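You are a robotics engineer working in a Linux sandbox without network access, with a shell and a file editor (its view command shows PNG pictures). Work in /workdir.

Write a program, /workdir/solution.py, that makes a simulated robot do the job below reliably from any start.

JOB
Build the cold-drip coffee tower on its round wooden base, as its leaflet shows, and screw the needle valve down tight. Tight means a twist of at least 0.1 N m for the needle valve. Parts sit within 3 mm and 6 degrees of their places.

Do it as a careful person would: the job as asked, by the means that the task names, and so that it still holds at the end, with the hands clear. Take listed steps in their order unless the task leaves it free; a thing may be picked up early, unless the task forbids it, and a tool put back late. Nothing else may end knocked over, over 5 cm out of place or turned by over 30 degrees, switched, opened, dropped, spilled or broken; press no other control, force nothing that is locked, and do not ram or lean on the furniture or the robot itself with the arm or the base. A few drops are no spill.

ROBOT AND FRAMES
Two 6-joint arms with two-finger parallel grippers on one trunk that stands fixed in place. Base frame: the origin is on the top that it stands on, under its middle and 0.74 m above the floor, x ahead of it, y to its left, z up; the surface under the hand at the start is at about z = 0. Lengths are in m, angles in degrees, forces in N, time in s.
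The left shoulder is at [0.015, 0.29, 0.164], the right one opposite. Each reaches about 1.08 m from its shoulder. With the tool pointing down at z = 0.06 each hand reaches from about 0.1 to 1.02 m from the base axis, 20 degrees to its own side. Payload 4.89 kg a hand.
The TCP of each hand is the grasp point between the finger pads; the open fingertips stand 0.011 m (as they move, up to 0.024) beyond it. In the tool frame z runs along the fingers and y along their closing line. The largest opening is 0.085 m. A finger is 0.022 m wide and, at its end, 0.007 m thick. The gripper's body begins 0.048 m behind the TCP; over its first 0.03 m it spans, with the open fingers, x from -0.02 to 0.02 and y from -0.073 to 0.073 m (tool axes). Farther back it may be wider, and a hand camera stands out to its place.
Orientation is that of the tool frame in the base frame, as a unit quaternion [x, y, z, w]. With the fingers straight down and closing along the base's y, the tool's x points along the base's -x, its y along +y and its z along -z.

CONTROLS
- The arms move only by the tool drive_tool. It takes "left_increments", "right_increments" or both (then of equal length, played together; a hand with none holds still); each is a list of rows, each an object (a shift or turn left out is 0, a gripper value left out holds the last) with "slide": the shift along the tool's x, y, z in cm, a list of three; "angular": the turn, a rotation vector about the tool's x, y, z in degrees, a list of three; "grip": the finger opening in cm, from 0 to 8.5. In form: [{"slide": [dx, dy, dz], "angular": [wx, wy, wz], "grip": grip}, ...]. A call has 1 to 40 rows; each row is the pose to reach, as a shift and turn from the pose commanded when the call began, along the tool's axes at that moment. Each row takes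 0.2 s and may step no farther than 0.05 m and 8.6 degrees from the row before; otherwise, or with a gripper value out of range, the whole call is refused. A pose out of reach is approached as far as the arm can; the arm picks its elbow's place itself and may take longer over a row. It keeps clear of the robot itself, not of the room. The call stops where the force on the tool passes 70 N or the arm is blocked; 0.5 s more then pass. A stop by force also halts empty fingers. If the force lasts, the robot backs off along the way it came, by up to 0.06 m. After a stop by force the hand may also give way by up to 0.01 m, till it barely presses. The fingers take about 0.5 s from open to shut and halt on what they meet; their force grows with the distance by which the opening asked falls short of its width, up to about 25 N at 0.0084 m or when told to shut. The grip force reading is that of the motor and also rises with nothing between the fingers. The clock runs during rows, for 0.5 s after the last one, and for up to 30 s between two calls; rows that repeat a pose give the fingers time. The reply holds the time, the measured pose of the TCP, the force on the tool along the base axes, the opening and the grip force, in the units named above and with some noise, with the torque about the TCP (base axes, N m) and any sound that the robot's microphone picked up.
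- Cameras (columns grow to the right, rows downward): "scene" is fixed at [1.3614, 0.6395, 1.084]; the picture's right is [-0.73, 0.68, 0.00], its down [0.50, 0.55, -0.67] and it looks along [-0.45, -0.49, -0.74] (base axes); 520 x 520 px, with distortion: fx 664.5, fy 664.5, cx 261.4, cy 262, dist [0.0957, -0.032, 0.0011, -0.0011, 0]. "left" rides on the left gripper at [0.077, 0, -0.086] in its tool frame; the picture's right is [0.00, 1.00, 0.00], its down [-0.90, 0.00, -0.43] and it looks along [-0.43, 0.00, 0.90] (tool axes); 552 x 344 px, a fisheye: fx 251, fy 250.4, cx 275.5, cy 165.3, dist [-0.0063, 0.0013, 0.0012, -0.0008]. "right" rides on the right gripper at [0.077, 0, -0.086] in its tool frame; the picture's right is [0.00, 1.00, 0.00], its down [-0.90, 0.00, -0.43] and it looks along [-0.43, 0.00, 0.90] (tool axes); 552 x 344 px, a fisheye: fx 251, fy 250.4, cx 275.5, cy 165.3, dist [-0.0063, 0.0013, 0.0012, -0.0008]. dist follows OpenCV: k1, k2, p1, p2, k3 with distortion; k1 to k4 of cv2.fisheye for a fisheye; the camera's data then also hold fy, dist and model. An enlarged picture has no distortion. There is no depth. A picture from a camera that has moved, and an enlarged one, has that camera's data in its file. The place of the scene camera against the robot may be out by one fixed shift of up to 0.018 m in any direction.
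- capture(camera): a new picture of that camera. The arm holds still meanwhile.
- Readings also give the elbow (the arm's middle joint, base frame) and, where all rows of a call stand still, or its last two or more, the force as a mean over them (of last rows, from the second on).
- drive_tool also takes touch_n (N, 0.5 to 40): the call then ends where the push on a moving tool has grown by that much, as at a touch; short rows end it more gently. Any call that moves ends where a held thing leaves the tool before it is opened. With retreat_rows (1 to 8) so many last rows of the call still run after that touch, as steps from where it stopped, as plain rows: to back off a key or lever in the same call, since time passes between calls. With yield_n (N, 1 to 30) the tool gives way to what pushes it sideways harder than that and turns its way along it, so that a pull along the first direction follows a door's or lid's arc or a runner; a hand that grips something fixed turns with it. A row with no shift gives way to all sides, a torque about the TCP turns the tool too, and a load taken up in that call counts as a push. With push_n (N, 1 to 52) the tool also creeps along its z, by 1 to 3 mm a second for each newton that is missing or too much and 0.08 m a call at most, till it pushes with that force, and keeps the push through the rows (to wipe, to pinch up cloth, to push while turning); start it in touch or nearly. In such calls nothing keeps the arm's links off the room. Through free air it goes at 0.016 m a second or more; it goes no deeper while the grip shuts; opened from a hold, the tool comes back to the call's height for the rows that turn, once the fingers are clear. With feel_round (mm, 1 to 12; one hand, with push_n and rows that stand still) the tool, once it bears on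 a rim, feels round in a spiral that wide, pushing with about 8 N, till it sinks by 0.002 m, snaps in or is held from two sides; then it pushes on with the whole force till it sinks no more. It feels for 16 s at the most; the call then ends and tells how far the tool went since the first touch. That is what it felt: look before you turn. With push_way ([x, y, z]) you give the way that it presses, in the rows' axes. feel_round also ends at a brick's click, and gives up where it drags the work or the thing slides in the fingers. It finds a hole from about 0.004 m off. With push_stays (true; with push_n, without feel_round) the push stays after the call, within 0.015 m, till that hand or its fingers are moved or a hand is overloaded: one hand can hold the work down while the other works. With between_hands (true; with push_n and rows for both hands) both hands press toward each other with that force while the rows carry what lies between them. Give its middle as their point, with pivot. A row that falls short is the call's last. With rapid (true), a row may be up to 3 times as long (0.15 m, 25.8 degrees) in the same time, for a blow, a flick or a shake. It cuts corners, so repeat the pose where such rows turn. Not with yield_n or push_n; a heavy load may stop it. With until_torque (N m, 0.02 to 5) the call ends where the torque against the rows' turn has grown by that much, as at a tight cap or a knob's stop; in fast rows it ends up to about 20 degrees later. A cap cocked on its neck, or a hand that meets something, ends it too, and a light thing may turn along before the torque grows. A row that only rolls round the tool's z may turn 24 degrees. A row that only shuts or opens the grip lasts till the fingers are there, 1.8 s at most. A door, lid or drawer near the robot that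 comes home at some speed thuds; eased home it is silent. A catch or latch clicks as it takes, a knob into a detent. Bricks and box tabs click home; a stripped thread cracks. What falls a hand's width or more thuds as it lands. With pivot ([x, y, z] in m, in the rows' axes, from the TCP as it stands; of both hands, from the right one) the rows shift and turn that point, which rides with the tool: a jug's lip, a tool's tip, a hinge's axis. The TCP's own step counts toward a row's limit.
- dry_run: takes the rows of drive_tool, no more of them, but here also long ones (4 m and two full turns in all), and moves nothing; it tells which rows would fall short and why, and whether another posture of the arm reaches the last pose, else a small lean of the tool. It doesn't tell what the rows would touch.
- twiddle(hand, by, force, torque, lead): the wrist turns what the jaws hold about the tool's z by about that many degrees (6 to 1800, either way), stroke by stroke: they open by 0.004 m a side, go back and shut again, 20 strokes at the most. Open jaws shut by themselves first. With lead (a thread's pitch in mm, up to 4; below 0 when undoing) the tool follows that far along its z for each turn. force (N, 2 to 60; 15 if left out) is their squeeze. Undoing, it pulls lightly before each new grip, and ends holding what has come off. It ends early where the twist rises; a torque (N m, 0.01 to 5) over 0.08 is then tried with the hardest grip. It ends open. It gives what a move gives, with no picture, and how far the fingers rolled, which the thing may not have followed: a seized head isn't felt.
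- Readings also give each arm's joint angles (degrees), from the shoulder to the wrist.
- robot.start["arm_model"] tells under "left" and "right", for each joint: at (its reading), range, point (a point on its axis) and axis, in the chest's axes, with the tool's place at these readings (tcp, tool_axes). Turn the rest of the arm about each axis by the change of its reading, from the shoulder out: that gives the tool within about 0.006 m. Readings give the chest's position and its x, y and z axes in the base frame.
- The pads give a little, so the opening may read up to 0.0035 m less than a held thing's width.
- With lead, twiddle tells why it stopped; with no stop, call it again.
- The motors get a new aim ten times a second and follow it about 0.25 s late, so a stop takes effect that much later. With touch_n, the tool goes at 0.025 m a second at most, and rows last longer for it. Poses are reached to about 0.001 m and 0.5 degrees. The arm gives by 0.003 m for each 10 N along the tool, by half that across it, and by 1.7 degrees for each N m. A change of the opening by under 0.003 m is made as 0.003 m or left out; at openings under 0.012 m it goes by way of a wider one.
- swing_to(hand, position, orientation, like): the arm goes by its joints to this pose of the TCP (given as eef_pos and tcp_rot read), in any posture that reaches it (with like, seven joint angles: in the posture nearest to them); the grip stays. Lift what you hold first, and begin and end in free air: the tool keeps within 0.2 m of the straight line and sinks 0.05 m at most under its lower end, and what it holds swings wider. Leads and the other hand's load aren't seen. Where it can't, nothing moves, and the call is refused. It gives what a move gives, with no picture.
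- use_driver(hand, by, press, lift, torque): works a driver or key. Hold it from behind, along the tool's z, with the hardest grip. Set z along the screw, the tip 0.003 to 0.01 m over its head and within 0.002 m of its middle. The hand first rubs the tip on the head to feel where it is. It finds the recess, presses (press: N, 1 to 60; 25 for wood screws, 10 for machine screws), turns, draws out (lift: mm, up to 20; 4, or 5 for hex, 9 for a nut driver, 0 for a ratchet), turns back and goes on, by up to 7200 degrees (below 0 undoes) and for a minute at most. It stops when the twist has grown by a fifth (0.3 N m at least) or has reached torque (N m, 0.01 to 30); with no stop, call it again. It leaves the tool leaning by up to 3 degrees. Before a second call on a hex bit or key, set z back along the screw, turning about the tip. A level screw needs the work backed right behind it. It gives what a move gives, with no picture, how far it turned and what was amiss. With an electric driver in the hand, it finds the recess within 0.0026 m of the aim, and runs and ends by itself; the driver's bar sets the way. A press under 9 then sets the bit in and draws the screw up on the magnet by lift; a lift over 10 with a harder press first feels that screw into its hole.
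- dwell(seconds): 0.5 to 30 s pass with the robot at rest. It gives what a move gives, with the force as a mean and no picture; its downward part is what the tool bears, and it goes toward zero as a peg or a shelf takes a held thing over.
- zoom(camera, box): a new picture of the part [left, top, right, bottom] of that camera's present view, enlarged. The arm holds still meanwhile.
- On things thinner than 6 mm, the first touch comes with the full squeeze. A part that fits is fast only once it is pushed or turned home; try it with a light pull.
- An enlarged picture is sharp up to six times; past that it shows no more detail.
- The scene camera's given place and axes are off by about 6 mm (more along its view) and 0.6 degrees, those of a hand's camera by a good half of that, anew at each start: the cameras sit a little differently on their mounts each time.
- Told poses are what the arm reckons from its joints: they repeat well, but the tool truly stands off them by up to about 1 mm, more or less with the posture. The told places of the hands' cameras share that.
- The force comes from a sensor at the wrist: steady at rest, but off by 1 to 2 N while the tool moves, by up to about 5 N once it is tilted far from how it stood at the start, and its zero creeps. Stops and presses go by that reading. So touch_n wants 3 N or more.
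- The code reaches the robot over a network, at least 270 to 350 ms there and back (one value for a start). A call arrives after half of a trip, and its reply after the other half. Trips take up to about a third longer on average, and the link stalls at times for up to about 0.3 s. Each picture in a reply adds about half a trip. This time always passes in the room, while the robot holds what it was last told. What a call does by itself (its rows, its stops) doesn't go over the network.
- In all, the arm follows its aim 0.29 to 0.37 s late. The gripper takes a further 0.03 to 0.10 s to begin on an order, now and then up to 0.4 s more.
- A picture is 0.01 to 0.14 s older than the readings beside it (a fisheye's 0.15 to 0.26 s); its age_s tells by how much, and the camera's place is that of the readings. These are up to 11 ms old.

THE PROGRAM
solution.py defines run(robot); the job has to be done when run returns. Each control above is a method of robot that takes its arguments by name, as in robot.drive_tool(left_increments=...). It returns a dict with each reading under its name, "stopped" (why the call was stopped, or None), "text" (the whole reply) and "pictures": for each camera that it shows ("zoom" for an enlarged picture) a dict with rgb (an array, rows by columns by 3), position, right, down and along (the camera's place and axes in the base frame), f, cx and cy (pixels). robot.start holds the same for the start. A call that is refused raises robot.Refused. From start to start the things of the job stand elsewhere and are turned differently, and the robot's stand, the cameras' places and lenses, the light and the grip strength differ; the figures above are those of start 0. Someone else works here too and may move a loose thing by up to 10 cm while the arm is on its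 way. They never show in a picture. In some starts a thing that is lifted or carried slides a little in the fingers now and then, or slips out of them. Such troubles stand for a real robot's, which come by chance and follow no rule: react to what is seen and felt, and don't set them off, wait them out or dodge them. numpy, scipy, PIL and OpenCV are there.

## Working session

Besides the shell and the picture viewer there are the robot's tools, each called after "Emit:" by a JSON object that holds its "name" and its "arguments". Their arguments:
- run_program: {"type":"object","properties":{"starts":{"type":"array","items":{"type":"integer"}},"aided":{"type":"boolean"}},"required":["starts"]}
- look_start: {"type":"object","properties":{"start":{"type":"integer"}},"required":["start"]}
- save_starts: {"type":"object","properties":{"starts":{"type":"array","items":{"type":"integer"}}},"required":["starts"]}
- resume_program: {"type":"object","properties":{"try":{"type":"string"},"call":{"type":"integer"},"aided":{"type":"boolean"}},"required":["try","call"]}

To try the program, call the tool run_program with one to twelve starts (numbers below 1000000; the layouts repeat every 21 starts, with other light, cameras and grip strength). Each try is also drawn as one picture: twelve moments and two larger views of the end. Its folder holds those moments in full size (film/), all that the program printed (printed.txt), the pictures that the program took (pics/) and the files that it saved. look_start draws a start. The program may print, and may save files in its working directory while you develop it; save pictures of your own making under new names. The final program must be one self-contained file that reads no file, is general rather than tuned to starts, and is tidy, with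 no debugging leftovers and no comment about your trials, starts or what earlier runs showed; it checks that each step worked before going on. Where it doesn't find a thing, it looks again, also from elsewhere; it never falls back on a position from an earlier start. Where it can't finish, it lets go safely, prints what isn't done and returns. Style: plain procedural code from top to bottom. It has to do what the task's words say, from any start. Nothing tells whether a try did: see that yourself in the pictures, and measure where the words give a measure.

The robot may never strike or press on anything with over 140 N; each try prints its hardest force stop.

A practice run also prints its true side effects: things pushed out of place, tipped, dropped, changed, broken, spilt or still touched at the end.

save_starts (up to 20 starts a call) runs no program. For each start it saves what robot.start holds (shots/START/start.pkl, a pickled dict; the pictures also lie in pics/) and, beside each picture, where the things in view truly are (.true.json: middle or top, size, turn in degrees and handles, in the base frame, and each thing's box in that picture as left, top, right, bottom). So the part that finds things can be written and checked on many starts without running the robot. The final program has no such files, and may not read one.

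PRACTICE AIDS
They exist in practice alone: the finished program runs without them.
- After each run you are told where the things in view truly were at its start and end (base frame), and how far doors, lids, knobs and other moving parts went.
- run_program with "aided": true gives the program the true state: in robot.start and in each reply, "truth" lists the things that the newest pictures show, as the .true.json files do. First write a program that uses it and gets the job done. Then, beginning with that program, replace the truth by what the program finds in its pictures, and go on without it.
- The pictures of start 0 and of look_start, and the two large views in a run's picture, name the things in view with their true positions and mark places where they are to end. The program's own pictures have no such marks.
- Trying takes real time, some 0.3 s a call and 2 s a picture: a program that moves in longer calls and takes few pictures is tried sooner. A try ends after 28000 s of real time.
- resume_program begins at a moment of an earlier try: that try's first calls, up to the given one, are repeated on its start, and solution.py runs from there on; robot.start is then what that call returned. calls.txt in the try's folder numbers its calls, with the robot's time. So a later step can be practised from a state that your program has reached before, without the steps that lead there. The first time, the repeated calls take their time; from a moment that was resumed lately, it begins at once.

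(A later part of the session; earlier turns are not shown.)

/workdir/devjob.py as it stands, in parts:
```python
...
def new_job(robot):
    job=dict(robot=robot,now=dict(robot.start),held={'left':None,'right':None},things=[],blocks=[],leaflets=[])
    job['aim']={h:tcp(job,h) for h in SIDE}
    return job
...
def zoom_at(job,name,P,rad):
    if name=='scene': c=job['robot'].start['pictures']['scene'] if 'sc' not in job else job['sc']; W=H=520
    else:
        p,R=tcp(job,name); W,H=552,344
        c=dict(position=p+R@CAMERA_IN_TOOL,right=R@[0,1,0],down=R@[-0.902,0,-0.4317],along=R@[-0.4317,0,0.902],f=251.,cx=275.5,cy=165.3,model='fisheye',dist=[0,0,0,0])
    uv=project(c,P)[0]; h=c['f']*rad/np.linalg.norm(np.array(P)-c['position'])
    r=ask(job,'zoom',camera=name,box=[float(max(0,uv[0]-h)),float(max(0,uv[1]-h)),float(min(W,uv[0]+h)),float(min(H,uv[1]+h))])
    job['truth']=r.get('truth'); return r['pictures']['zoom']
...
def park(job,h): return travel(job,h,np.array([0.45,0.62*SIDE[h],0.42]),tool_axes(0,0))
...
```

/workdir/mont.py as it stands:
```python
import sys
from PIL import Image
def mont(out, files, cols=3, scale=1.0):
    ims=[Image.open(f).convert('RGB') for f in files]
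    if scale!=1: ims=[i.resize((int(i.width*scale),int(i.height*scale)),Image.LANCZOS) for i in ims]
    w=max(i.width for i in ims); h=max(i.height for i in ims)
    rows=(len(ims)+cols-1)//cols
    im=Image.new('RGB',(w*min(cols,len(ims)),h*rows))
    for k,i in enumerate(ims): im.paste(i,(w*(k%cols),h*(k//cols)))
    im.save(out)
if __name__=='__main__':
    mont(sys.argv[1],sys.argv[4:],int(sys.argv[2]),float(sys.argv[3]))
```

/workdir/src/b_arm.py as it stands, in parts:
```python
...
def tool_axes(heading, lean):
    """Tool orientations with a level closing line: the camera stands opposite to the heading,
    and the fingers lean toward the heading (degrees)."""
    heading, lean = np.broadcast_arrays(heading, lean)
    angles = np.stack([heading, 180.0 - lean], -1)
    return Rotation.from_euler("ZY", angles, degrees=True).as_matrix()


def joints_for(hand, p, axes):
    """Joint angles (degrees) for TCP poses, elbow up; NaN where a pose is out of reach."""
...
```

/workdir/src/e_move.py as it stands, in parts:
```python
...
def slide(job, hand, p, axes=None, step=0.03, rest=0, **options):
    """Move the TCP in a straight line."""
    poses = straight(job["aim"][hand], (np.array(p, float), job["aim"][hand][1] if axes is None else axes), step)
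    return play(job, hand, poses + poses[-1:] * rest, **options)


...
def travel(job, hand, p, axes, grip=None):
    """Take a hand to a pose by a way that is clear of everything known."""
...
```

```bash
cd /workdir; d=$(ls -d runs/* | tail -1); cut -c1-220 $d/printed.txt | grep -v -e ^above -e ^show; ls $d/pics/*.png | xargs -n1 basename | tr '\n' ' '; python3 mont.py tmp/a.png 4 1 $(ls $d/pics/*.png | tail -n +4 | awk 'NR%2==0');  python3 mont.py tmp/b.png 4 1 $(ls $d/pics/*.png | tail -n +4 | awk 'NR%2==1')
```

```text
carafe (np.float64(0.02), 'left', np.int64(0), np.int64(0), np.float64(0.10619655015863311), np.float64(0.057395207114250266), np.float64(0.06681844276171335), array([ 12.,  44.,  68., 112.,  90.,  12.]))
down t=10.8 l p=[0.7743 0.1246 0.0783] e=[ 0.3 -0.4  0.3] [0. 0. 0.] F=[-0.1, -0.7, -0.3] M=[0.11, -0.01, 0.0] w=0.0853 gf=0.0 []
shut t=13.2 l p=[0.7742 0.1246 0.0782] e=[ 0.2 -0.4  0.2] [0. 0. 0.] F=[0.4, -0.9, 0.3] M=[0.12, 0.05, 0.0] w=0.0455 gf=23.9 []
lift t=14.9 l p=[0.7738 0.1244 0.1381] e=[-0.2 -0.6  0.1] [0. 0. 0.] F=[-1.1, -0.7, -1.5] M=[0.1, -0.15, 0.01] w=0.0455 gf=24.1 []
lean 0.0 45.197711315941326
back t=24.6 l p=[0.7749 0.1246 0.0783] e=[ 0.9 -0.4  0.3] [0.  0.2 0.2] F=[-0.6, 0.1, -0.3] M=[0.0, -0.02, 0.02] w=0.0455 gf=24.2 []
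chamber (np.float64(0.01985), 'left', np.int64(120), np.int64(-5), np.float64(0.022146404673802918), np.float64(0.06345822328565887), np.float64(0.05589633749495964), array([ 11.,  67.,  28.,  97.,  86., 131.]))
down t=34.4 l p=[0.9121 0.1076 0.0703] e=[ 0.6 -0.3  0.3] [0.1 0.  0.2] F=[-0.3, -0.3, -0.7] M=[0.05, -0.04, 0.02] w=0.08 gf=0.1 ['the left upper arm leant on something, up to 13 N']
shut t=36.5 l p=[0.9121 0.1075 0.0707] e=[ 0.6 -0.4  0.7] [ 0.1 -0.1  0.3] F=[-1.2, -0.6, -0.1] M=[0.1, -0.14, 0.02] w=0.0548 gf=24.3 ['the left upper arm leant on something, up to 9 N']
lift t=38.3 l p=[0.9117 0.1081 0.1304] e=[0.2 0.2 0.4] [ 0.1 -0.1  0.2] F=[-0.5, -0.3, -1.5] M=[0.04, -0.07, 0.0] w=0.0548 gf=24.8 ['the left upper arm leant on something, up to 7 N']
lean -4.978958651450132 40.21875266449119
back t=49.2 l p=[0.9115 0.1076 0.0708] e=[ 0.  -0.3  0.8] [ 0.1  0.1 -0. ] F=[-1.1, -0.8, -0.1] M=[0.11, -0.11, 0.01] w=0.0548 gf=24.9 ['the left upper arm leant on something, up to 13 N']
funnel (np.float64(0.003053365209488626), 'left', np.int64(140), np.int64(-35), np.float64(0.0041033652094886255), np.float64(0.024439615712908775), np.float64(0.005309988218475996), array([ 15.,  69.,  44., 145.,  76., 
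down t=56.8 l p=[ 0.9474 -0.0152  0.0329] e=[ 1.7 -0.6  9.1] [-0.3 -0.7  0. ] F=[-1.0, -1.4, -0.9] M=[0.12, -0.16, 0.16] w=0.0751 gf=0.1 ['the left forearm leant on something, up to 66 N', 'hardest press of base, trunk o
shut t=58.7 l p=[ 0.9471 -0.0152  0.0338] e=[ 1.4 -0.6 10. ] [-0.4 -0.6 -0. ] F=[-1.7, -2.7, -0.5] M=[0.19, -0.22, 0.22] w=0.0531 gf=24.9 ['the left forearm leant on something, up to 67 N', 'hardest press of base, trunk 
lift t=60.5 l p=[ 0.946  -0.0149  0.0839] e=[ 0.3 -0.3  0.1] [-0.1 -0.  -0. ] F=[-2.2, -1.9, -2.5] M=[0.13, -0.36, 0.23] w=0.0531 gf=24.5 ['the left forearm leant on something, up to 64 N', 'hardest press of base, trunk 
lean -35.67434451546296 9.523366800478364
back t=72.7 l p=[ 0.9473 -0.0151  0.0335] e=[ 1.6 -0.5  9.7] [-0.1 -0.6 -0.3] F=[-1.3, -1.6, 0.4] M=[0.17, -0.13, 0.16] w=0.0531 gf=24.6 ['the left forearm leant on something, up to 52 N', 'hardest press of base, trunk o
filter (np.float64(-0.0029488527279886156), 'left', np.int64(320), np.int64(40), np.float64(-0.001748852727988616), np.float64(0.04150978379781873), np.float64(0.037801858680226924), array([ 21.,  69.,  40., 148.,  78., 
down t=84.2 l p=[ 0.9203 -0.112   0.0829] e=[0. 0. 0.] [0. 0. 0.] F=[-0.9, -1.8, -1.7] M=[0.11, -0.19, 0.17] w=0.04 gf=0.0 ['the left forearm leant on something, up to 75 N', 'hardest press of base, trunk or arm so far: 
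shut t=85.5 l p=[ 0.9206 -0.1111  0.0887] e=[0.3 0.9 5.8] [ 0.2 -0.3 -0. ] F=[-1.8, -1.7, -1.9] M=[0.08, -0.3, 0.23] w=0.0 gf=19.4 ['the left forearm leant on something, up to 55 N', 'hardest press of base, trunk or arm 
lift t=87.1 l p=[ 0.918  -0.1111  0.1216] e=[-0.1  0.3 -0.7] [-0.2  0.2 -0.1] F=[-1.2, -1.6, -1.1] M=[0.12, -0.2, 0.17] w=0.0 gf=19.3 ['the left forearm leant on something, up to 44 N', 'hardest press of base, trunk or a
lean 41.08972357761151 4.107987738329818
back t=99.2 l p=[ 0.9191 -0.111   0.0834] e=[0. 0. 0.] [0. 0. 0.] F=[-1.2, -1.3, -1.6] M=[0.06, -0.21, 0.15] w=0.0 gf=18.7 ['the left forearm leant on something, up to 46 N', 'hardest press of base, trunk or arm so far: 
sieve (np.float64(-0.016744585805735002), 'right', np.int64(270), np.int64(-45), np.float64(-0.015394585805735002), np.float64(0.06842606771626893), np.float64(0.006903057452049218), array([ -7.,  67.,  40., 100.,  45., 
down t=115.4 r p=[ 0.9362 -0.2261  0.0426] e=[ 1.7  0.6 11.9] [-0.2 -1.   0. ] F=[-1.5, -0.5, 0.6] M=[-0.07, -0.15, -0.16] w=0.04 gf=0.0 ['the right forearm leant on something, up to 66 N', 'hardest press of base, trunk 
shut t=117.0 r p=[ 0.9358 -0.2268  0.0434] e=[ 1.3 -0.1 12.7] [-0.2 -0.9 -0. ] F=[-2.1, -0.6, 2.2] M=[-0.09, -0.17, -0.19] w=0.0 gf=20.4 ['the right forearm leant on something, up to 67 N', 'hardest press of base, trunk 
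lift t=118.7 r p=[ 0.9338 -0.2259  0.0909] e=[-0.7  0.8  0.2] [-0.1 -0.2  0. ] F=[-1.2, -0.2, 0.3] M=[-0.06, -0.11, -0.15] w=0.0 gf=20.7 ['the right forearm leant on something, up to 62 N', 'hardest press of base, trunk 
lean -44.79144091014465 4.613264618482724
back t=132.8 r p=[ 0.9357 -0.2267  0.043 ] e=[ 1.2  0.  12.3] [-0.2 -0.9  0.2] F=[-1.6, -0.7, 1.4] M=[-0.07, -0.14, -0.16] w=0.0 gf=14.9 ['the right forearm leant on something, up to 61 N', 'hardest press of base, trunk 
finial (np.float64(0.02), 'right', np.int64(110), np.int64(0), np.float64(0.027526687922432756), np.float64(0.010117460255044534), np.float64(0.012723806098848586), array([   4.,   45.,   73.,  118.,   90., -106.]))
down t=144.6 r p=[ 0.7944 -0.2363  0.0353] e=[-0.6  0.7 -0.7] [ 0.2  0.  -0. ] F=[-0.2, 0.3, -0.1] M=[-0.07, -0.04, -0.02] w=0.0348 gf=0.1 ['hardest press of base, trunk or arm so far: 75 N', 'stops so far: 1']
shut t=145.9 r p=[ 0.7944 -0.2363  0.0356] e=[-0.6  0.7 -0.4] [ 0.2  0.  -0. ] F=[-0.2, 0.4, 0.6] M=[-0.1, -0.02, -0.02] w=0.018 gf=25.7 ['hardest press of base, trunk or arm so far: 75 N', 'stops so far: 1']
lift t=147.7 r p=[ 0.7941 -0.2361  0.0958] e=[-0.9  0.9 -0.2] [ 0.2  0.  -0. ] F=[-0.3, 0.4, -1.0] M=[-0.07, -0.05, -0.04] w=0.018 gf=25.3 ['hardest press of base, trunk or arm so far: 75 N', 'stops so far: 1']
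lean 0.15958812571494105 40.01858816594699
back t=167.1 r p=[ 0.7943 -0.2362  0.0358] e=[-0.7  0.8 -0.2] [-0.   0.  -0.2] F=[-0.3, 0.3, 0.0] M=[-0.07, -0.04, -0.01] w=0.018 gf=24.6 ['hardest press of base, trunk or arm so far: 75 N', 'stops so far: 1']
lid (np.float64(0.02), 'right', np.int64(0), np.int64(0), np.float64(0.02216798140482723), np.float64(0.015764786046273377), np.float64(0.012850677144729431), array([ -4.,  46.,  73., 119.,  90.,  -4.]))
down t=176.2 r p=[ 0.816  -0.3364  0.026 ] e=[-0.4  0.6 -0. ] [-0.1 -0.2 -0.1] F=[-0.1, 0.5, 0.0] M=[-0.1, -0.01, -0.02] w=0.08 gf=0.1 ['hardest press of base, trunk or arm so far: 75 N', 'stops so far: 1']
shut t=178.2 r p=[ 0.816  -0.3363  0.0265] e=[-0.4  0.7  0.5] [ 0.2  0.  -0.1] F=[-0.4, 0.0, 0.3] M=[-0.01, -0.06, -0.01] w=0.0583 gf=25.1 ['hardest press of base, trunk or arm so far: 75 N', 'stops so far: 1']
lift t=179.9 r p=[ 0.8159 -0.3364  0.0865] e=[-0.5  0.6  0.5] [ 0.2  0.  -0.1] F=[-0.5, -0.1, -0.2] M=[-0.01, -0.09, -0.02] w=0.0583 gf=24.4 ['hardest press of base, trunk or arm so far: 75 N', 'stops so far: 1']
lean -0.00022918380560252386 40.177947107856326
back t=189.7 r p=[ 0.8157 -0.3364  0.0264] e=[-0.7  0.6  0.4] [ 0.   0.  -0.1] F=[-0.5, 0.3, 0.5] M=[-0.09, -0.06, -0.02] w=0.0583 gf=24.4 ['hardest press of base, trunk or arm so far: 75 N', 'stops so far: 1']
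vessel (np.float64(0.01985), 'right', np.int64(0), np.int64(-5), np.float64(0.032726639138679674), np.float64(0.019431917137321123), np.float64(0.0598963374949595), array([-13.,  34.,  85., 114.,  91., -13.]))
down t=196.8 r p=[ 0.7335 -0.4408  0.0733] e=[-0.5  0.2 -0.7] [-0.1 -0.2 -0.1] F=[-0.3, 0.1, 0.0] M=[-0.04, -0.06, 0.01] w=0.0809 gf=0.1 ['hardest press of base, trunk or arm so far: 75 N', 'stops so far: 1']
shut t=198.8 r p=[ 0.7336 -0.4406  0.074 ] e=[-0.4  0.4  0. ] [-0.1 -0.2 -0.1] F=[-0.6, 0.1, 0.6] M=[-0.03, -0.1, 0.0] w=0.0589 gf=25.1 ['hardest press of base, trunk or arm so far: 75 N', 'stops so far: 1']
lift t=200.5 r p=[ 0.7331 -0.4405  0.1336] e=[-0.9  0.5 -0.4] [-0.1 -0.2 -0.1] F=[-0.4, 0.2, -1.2] M=[-0.03, -0.06, -0.02] w=0.0589 gf=24.3 ['hardest press of base, trunk or arm so far: 75 N', 'stops so far: 1']
lean -4.814713474635773 35.363462817026154
back t=210.6 r p=[ 0.7331 -0.4405  0.0743] e=[-0.9  0.5  0.3] [ 0.2 -0.   0.1] F=[-0.5, 0.2, -1.0] M=[-0.02, -0.08, 0.01] w=0.0589 gf=25.4 ['hardest press of base, trunk or arm so far: 75 N', 'stops so far: 1']
post (np.float64(0.02), 'right', np.int64(130), np.int64(0), np.float64(0.06537044688335306), np.float64(0.011432306825317262), np.float64(0.0997238060988484), array([   8.,   34.,   79.,  113.,   90., -122.]))
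down t=220.5 r p=[ 0.7326 -0.1925  0.1236] e=[-0.4  0.5  0.6] [ 0.2 -0.2 -0.1] F=[-0.5, 0.5, 0.4] M=[-0.08, -0.08, 0.0] w=0.0348 gf=0.1 ['hardest press of base, trunk or arm so far: 75 N', 'stops so far: 1']
shut t=221.8 r p=[ 0.7327 -0.1924  0.1233] e=[-0.3  0.6  0.3] [ 0.2 -0.2 -0.1] F=[-0.7, 0.3, 0.6] M=[-0.03, -0.15, 0.01] w=0.0148 gf=24.9 ['hardest press of base, trunk or arm so far: 75 N', 'stops so far: 1']
lift t=223.6 r p=[ 0.7325 -0.1927  0.1826] e=[-0.5  0.3 -0.4] [ 0.2 -0.2 -0.1] F=[-0.7, 0.2, -0.5] M=[-0.06, -0.11, -0.04] w=0.0148 gf=24.9 ['hardest press of base, trunk or arm so far: 75 N', 'stops so far: 1']
lean -0.006877144023117232 40.17129914763881
back t=234.9 r p=[ 0.7322 -0.1926  0.1234] e=[-0.8  0.4  0.4] [-0.  -0.   0.3] F=[-0.3, 0.0, 0.5] M=[-0.02, -0.05, 0.0] w=0.0148 gf=24.3 ['hardest press of base, trunk or arm so far: 75 N', 'stops so far: 1']
needle (np.float64(0.017342132080814844), 'right', np.int64(50), np.int64(-15), np.float64(0.08071954203588011), np.float64(0.008896066040407422), np.float64(0.08068761751563673), array([ 14.,  44.,  62.,  94.,  99., -35
down t=243.5 r p=[ 0.7318 -0.1473  0.1055] e=[-0.9  0.5  0. ] [ 0.2 -0.1  0.1] F=[-0.3, 0.8, 0.6] M=[-0.09, -0.1, 0.04] w=0.0403 gf=0.0 ['hardest press of base, trunk or arm so far: 75 N', 'stops so far: 1']
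shut t=245.0 r p=[ 0.7319 -0.1473  0.1056] e=[-0.8  0.5  0.1] [ 0.1 -0.2  0.1] F=[0.1, 0.5, 0.4] M=[-0.11, -0.07, 0.02] w=0.022 gf=25.3 ['hardest press of base, trunk or arm so far: 75 N', 'stops so far: 1']
lift t=246.7 r p=[ 0.7319 -0.1471  0.1657] e=[-0.8  0.7  0.2] [ 0.2 -0.1  0.1] F=[0.0, 0.4, -1.1] M=[-0.06, -0.02, -0.01] w=0.022 gf=24.4 ['hardest press of base, trunk or arm so far: 75 N', 'stops so far: 1']
lean -14.75689685837239 25.421279433289538
back t=255.3 r p=[ 0.7316 -0.1471  0.1055] e=[-1.1  0.7  0. ] [ 0.  -0.2  0.1] F=[0.0, 0.5, 0.0] M=[-0.06, -0.06, 0.04] w=0.022 gf=24.9 ['hardest press of base, trunk or arm so far: 75 N', 'stops so far: 1']
000_left.png 000_right.png 000_scene.png 006_zoom.png 013_zoom.png 021_zoom.png 027_zoom.png 035_zoom.png 042_zoom.png 050_zoom.png 056_zoom.png 066_zoom.png 073_zoom.png 081_zoom.png 087_zoom.png 095_zoom.png 100_zoom.png 108_zoom.png 113_zoom.png 121_zoom.png 126_zoom.png 133_zoom.png 139_zoom.png 
```

View /workdir/tmp/a.png

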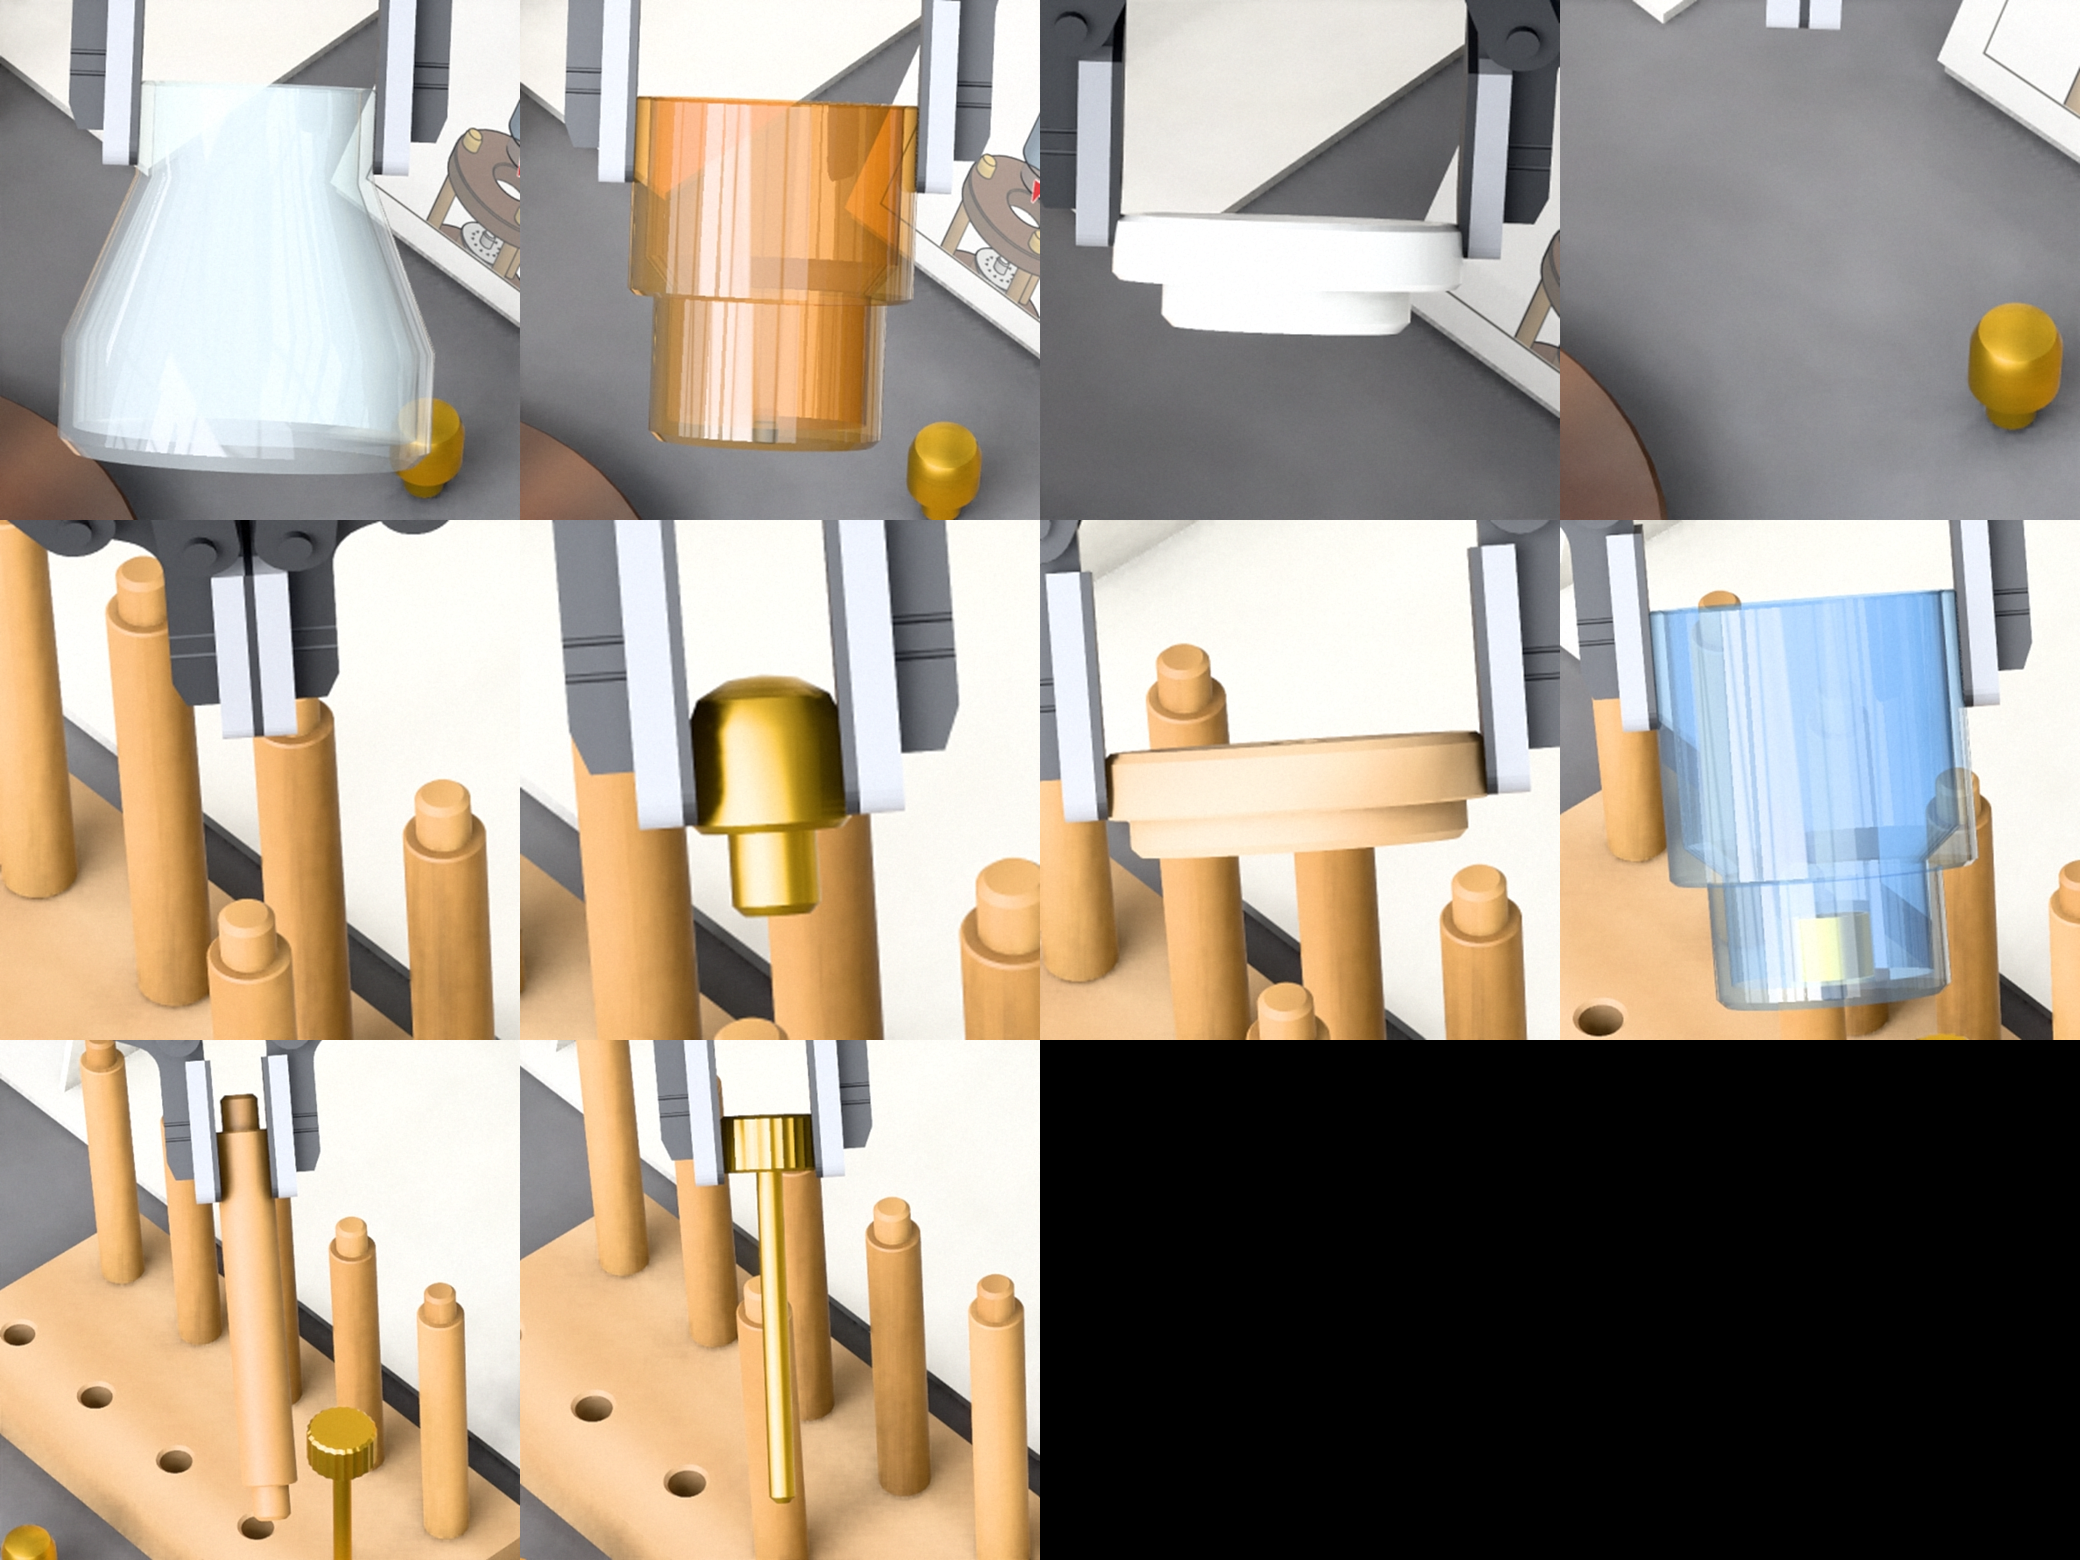

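View /workdir/tmp/b.png

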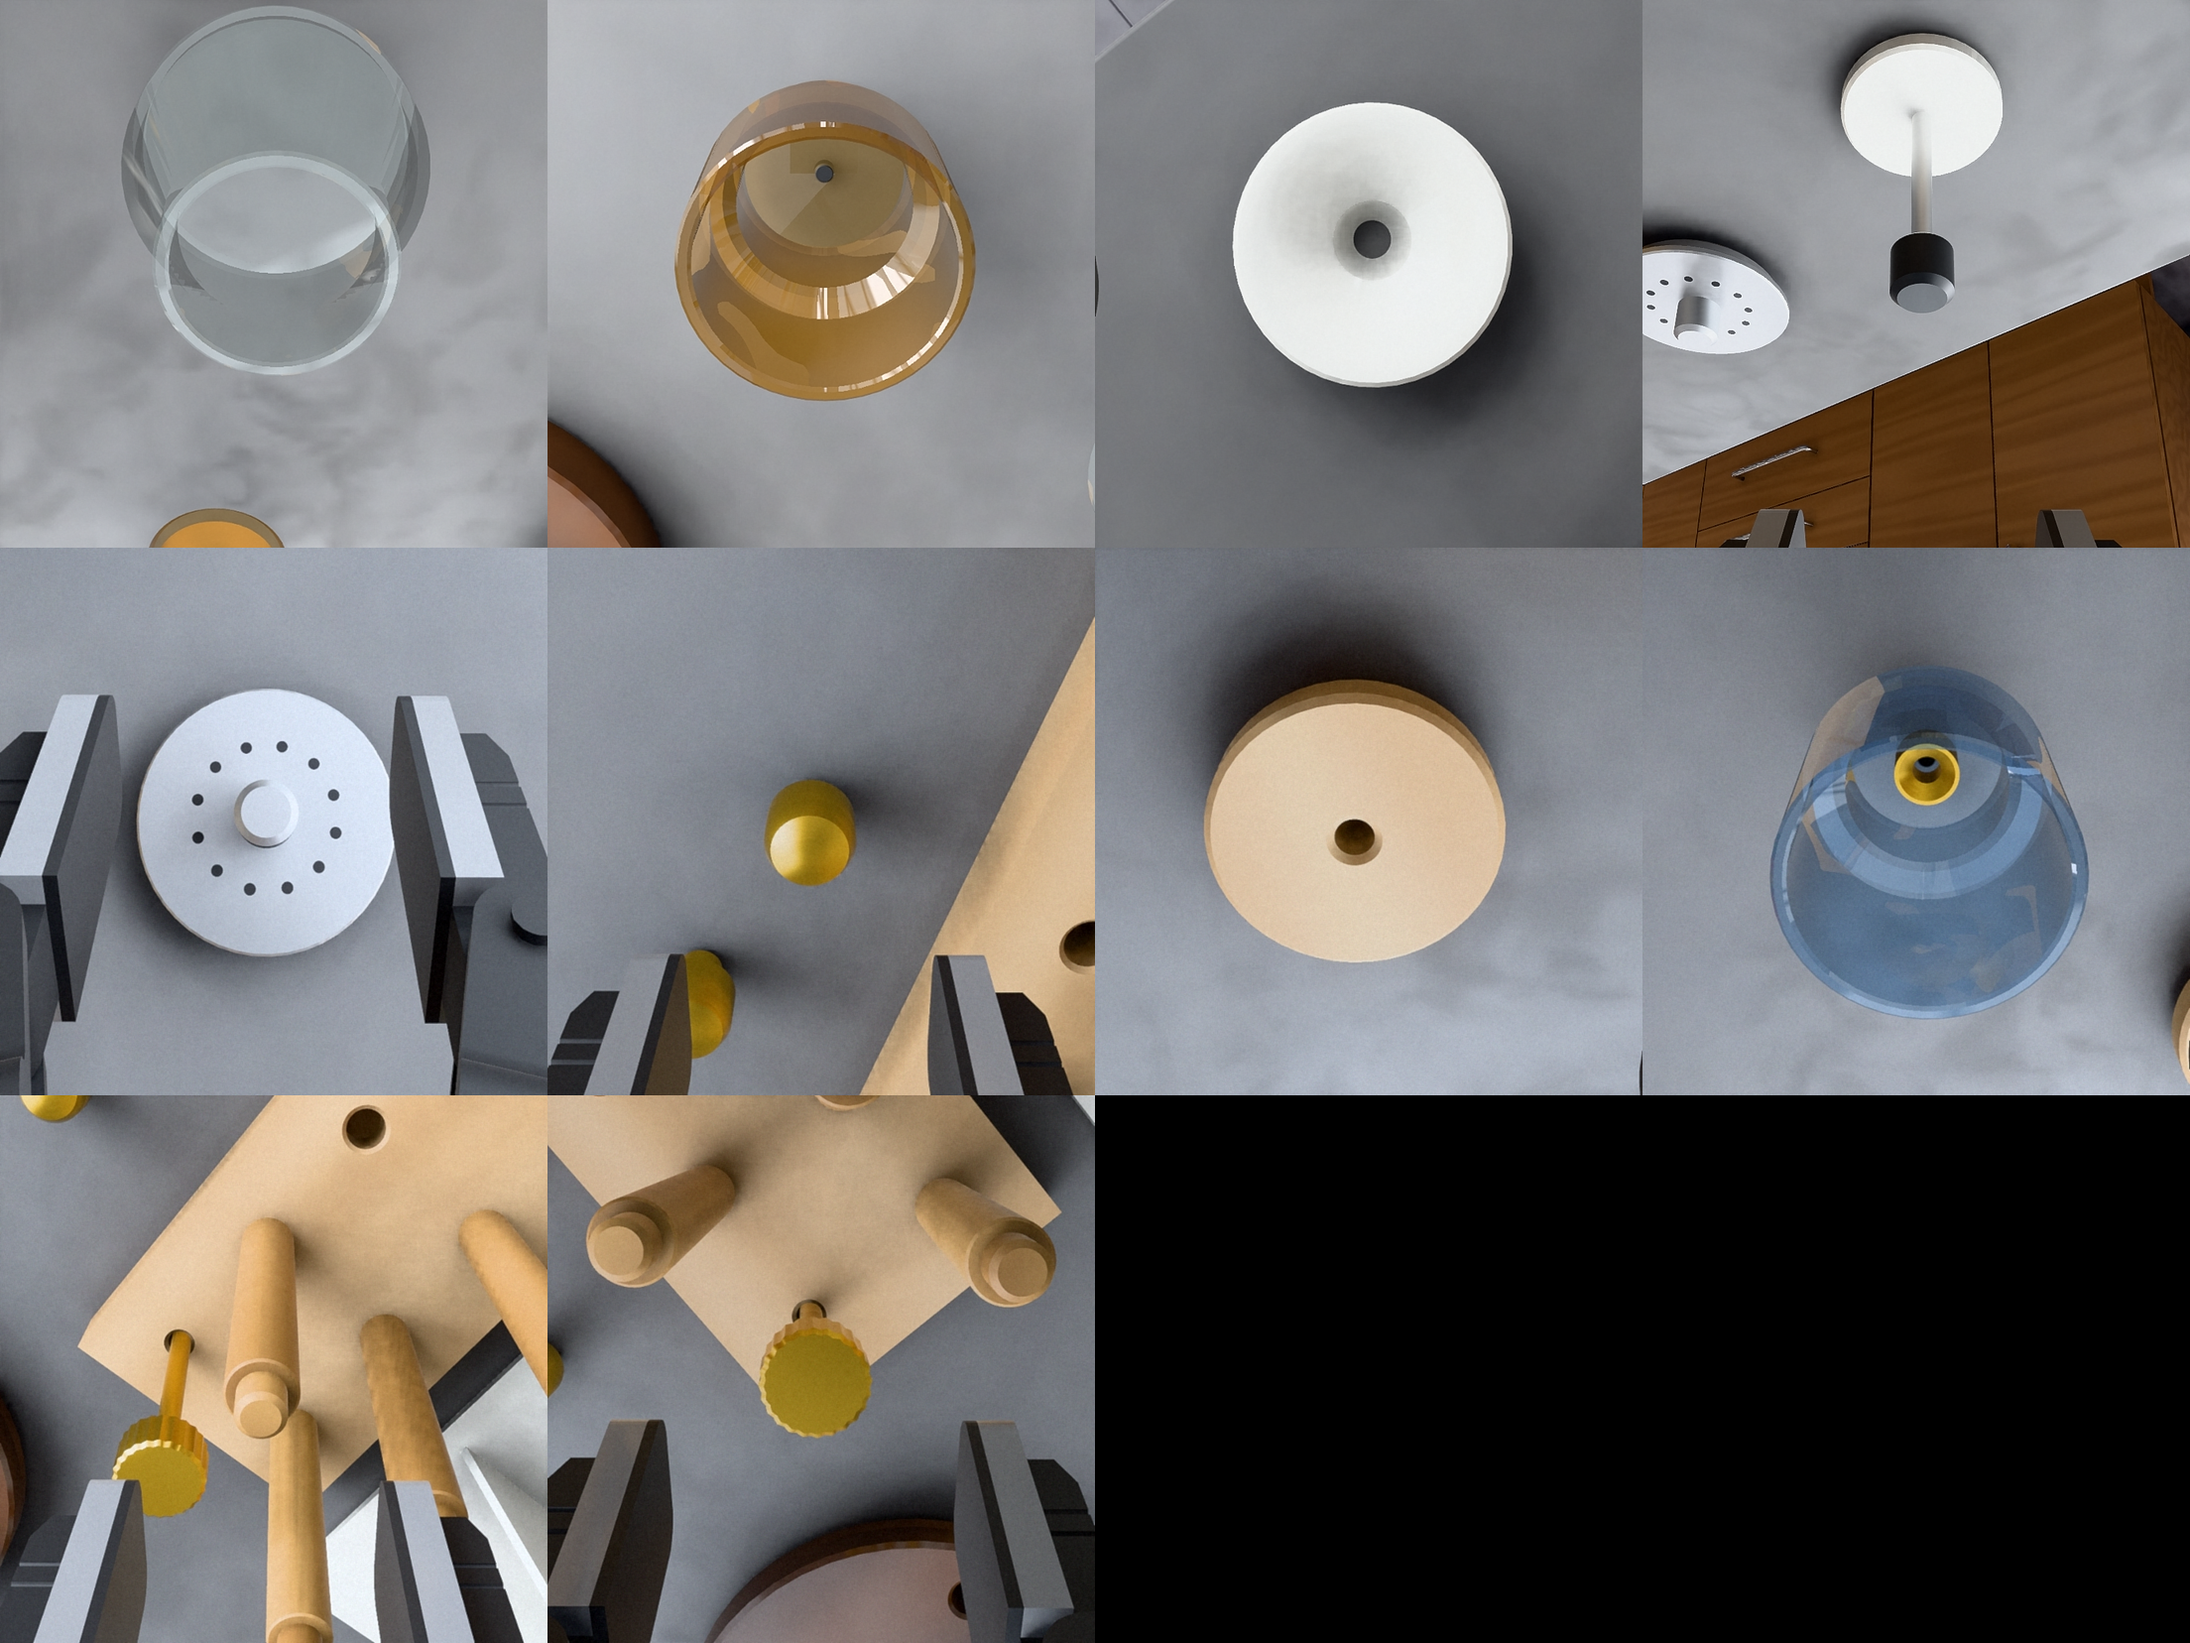

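```bash
cd /workdir
cat > solution.py <<'E'
import sys; sys.path.insert(0,'/workdir')
from devjob import *
def run(robot):
    job=new_job(robot); pickle.dump(robot.start['truth'],open('truth.pkl','wb'))
    job['blocks']=[dict(foot=np.array([0.8,0,0]),axes=np.eye(3),block=(0.8,2.4,0.27))]
    for h in SIDE: slide(job,h,tcp(job,h)[0]*[1,1,0]+[0,0,0.40])
    for h in SIDE: park(job,h)
    meta=[]
    def z(name,P,rad,tag):
        c=zoom_at(job,name,P,rad); c['tag']=tag; c['camera']=name; c['now']=dict(job['now']); meta.append(c)
    for y in(-0.3,0.08,0.45): z('scene',(0.84,y,0.02),0.24,'scene')
    base=np.array(robot.start['truth'][0]['centre'])
    for h,y,hd in(('left',0.33,-160),('right',-0.2,160)):
        travel(job,h,np.array([0.76,y,0.38]),tool_axes(hd,-10))
        for X in (0.73,0.94):
            for Y in (y-0.15,y+0.15): z(h,(X,Y,0),0.16,'survey')
        z(h,(0.55,y,0.15),0.4,'wide')
        travel(job,h,np.array([0.72,y-0.1*SIDE[h],0.40]),tool_axes(-90*SIDE[h],0)); c=ask(job,'capture',camera=h)['pictures'][h]; c.update(tag='raw',camera=h,now=dict(job['now'])); meta.append(c)
        T=np.array([0.80,0.17 if h=='left' else -0.08,0.0])+[0,base[1]*0.8,0]
        for hd,ln in((-125,-10),(0,5),(115,-15)):
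            for back in np.arange(0,0.2,0.02):
                R=tool_axes(hd,ln); p=T*[1,1,0]+[-back,0,0.34]-0.06*R[:,2]*[1,1,0]
                if joints_for(h,p,R)[0,2]>25: break
            travel(job,h,p,R); z(h,T,0.17,'calib')
        park(job,h)
    pickle.dump(meta,open('pics.pkl','wb'))
E
```

```text
(no output)
```

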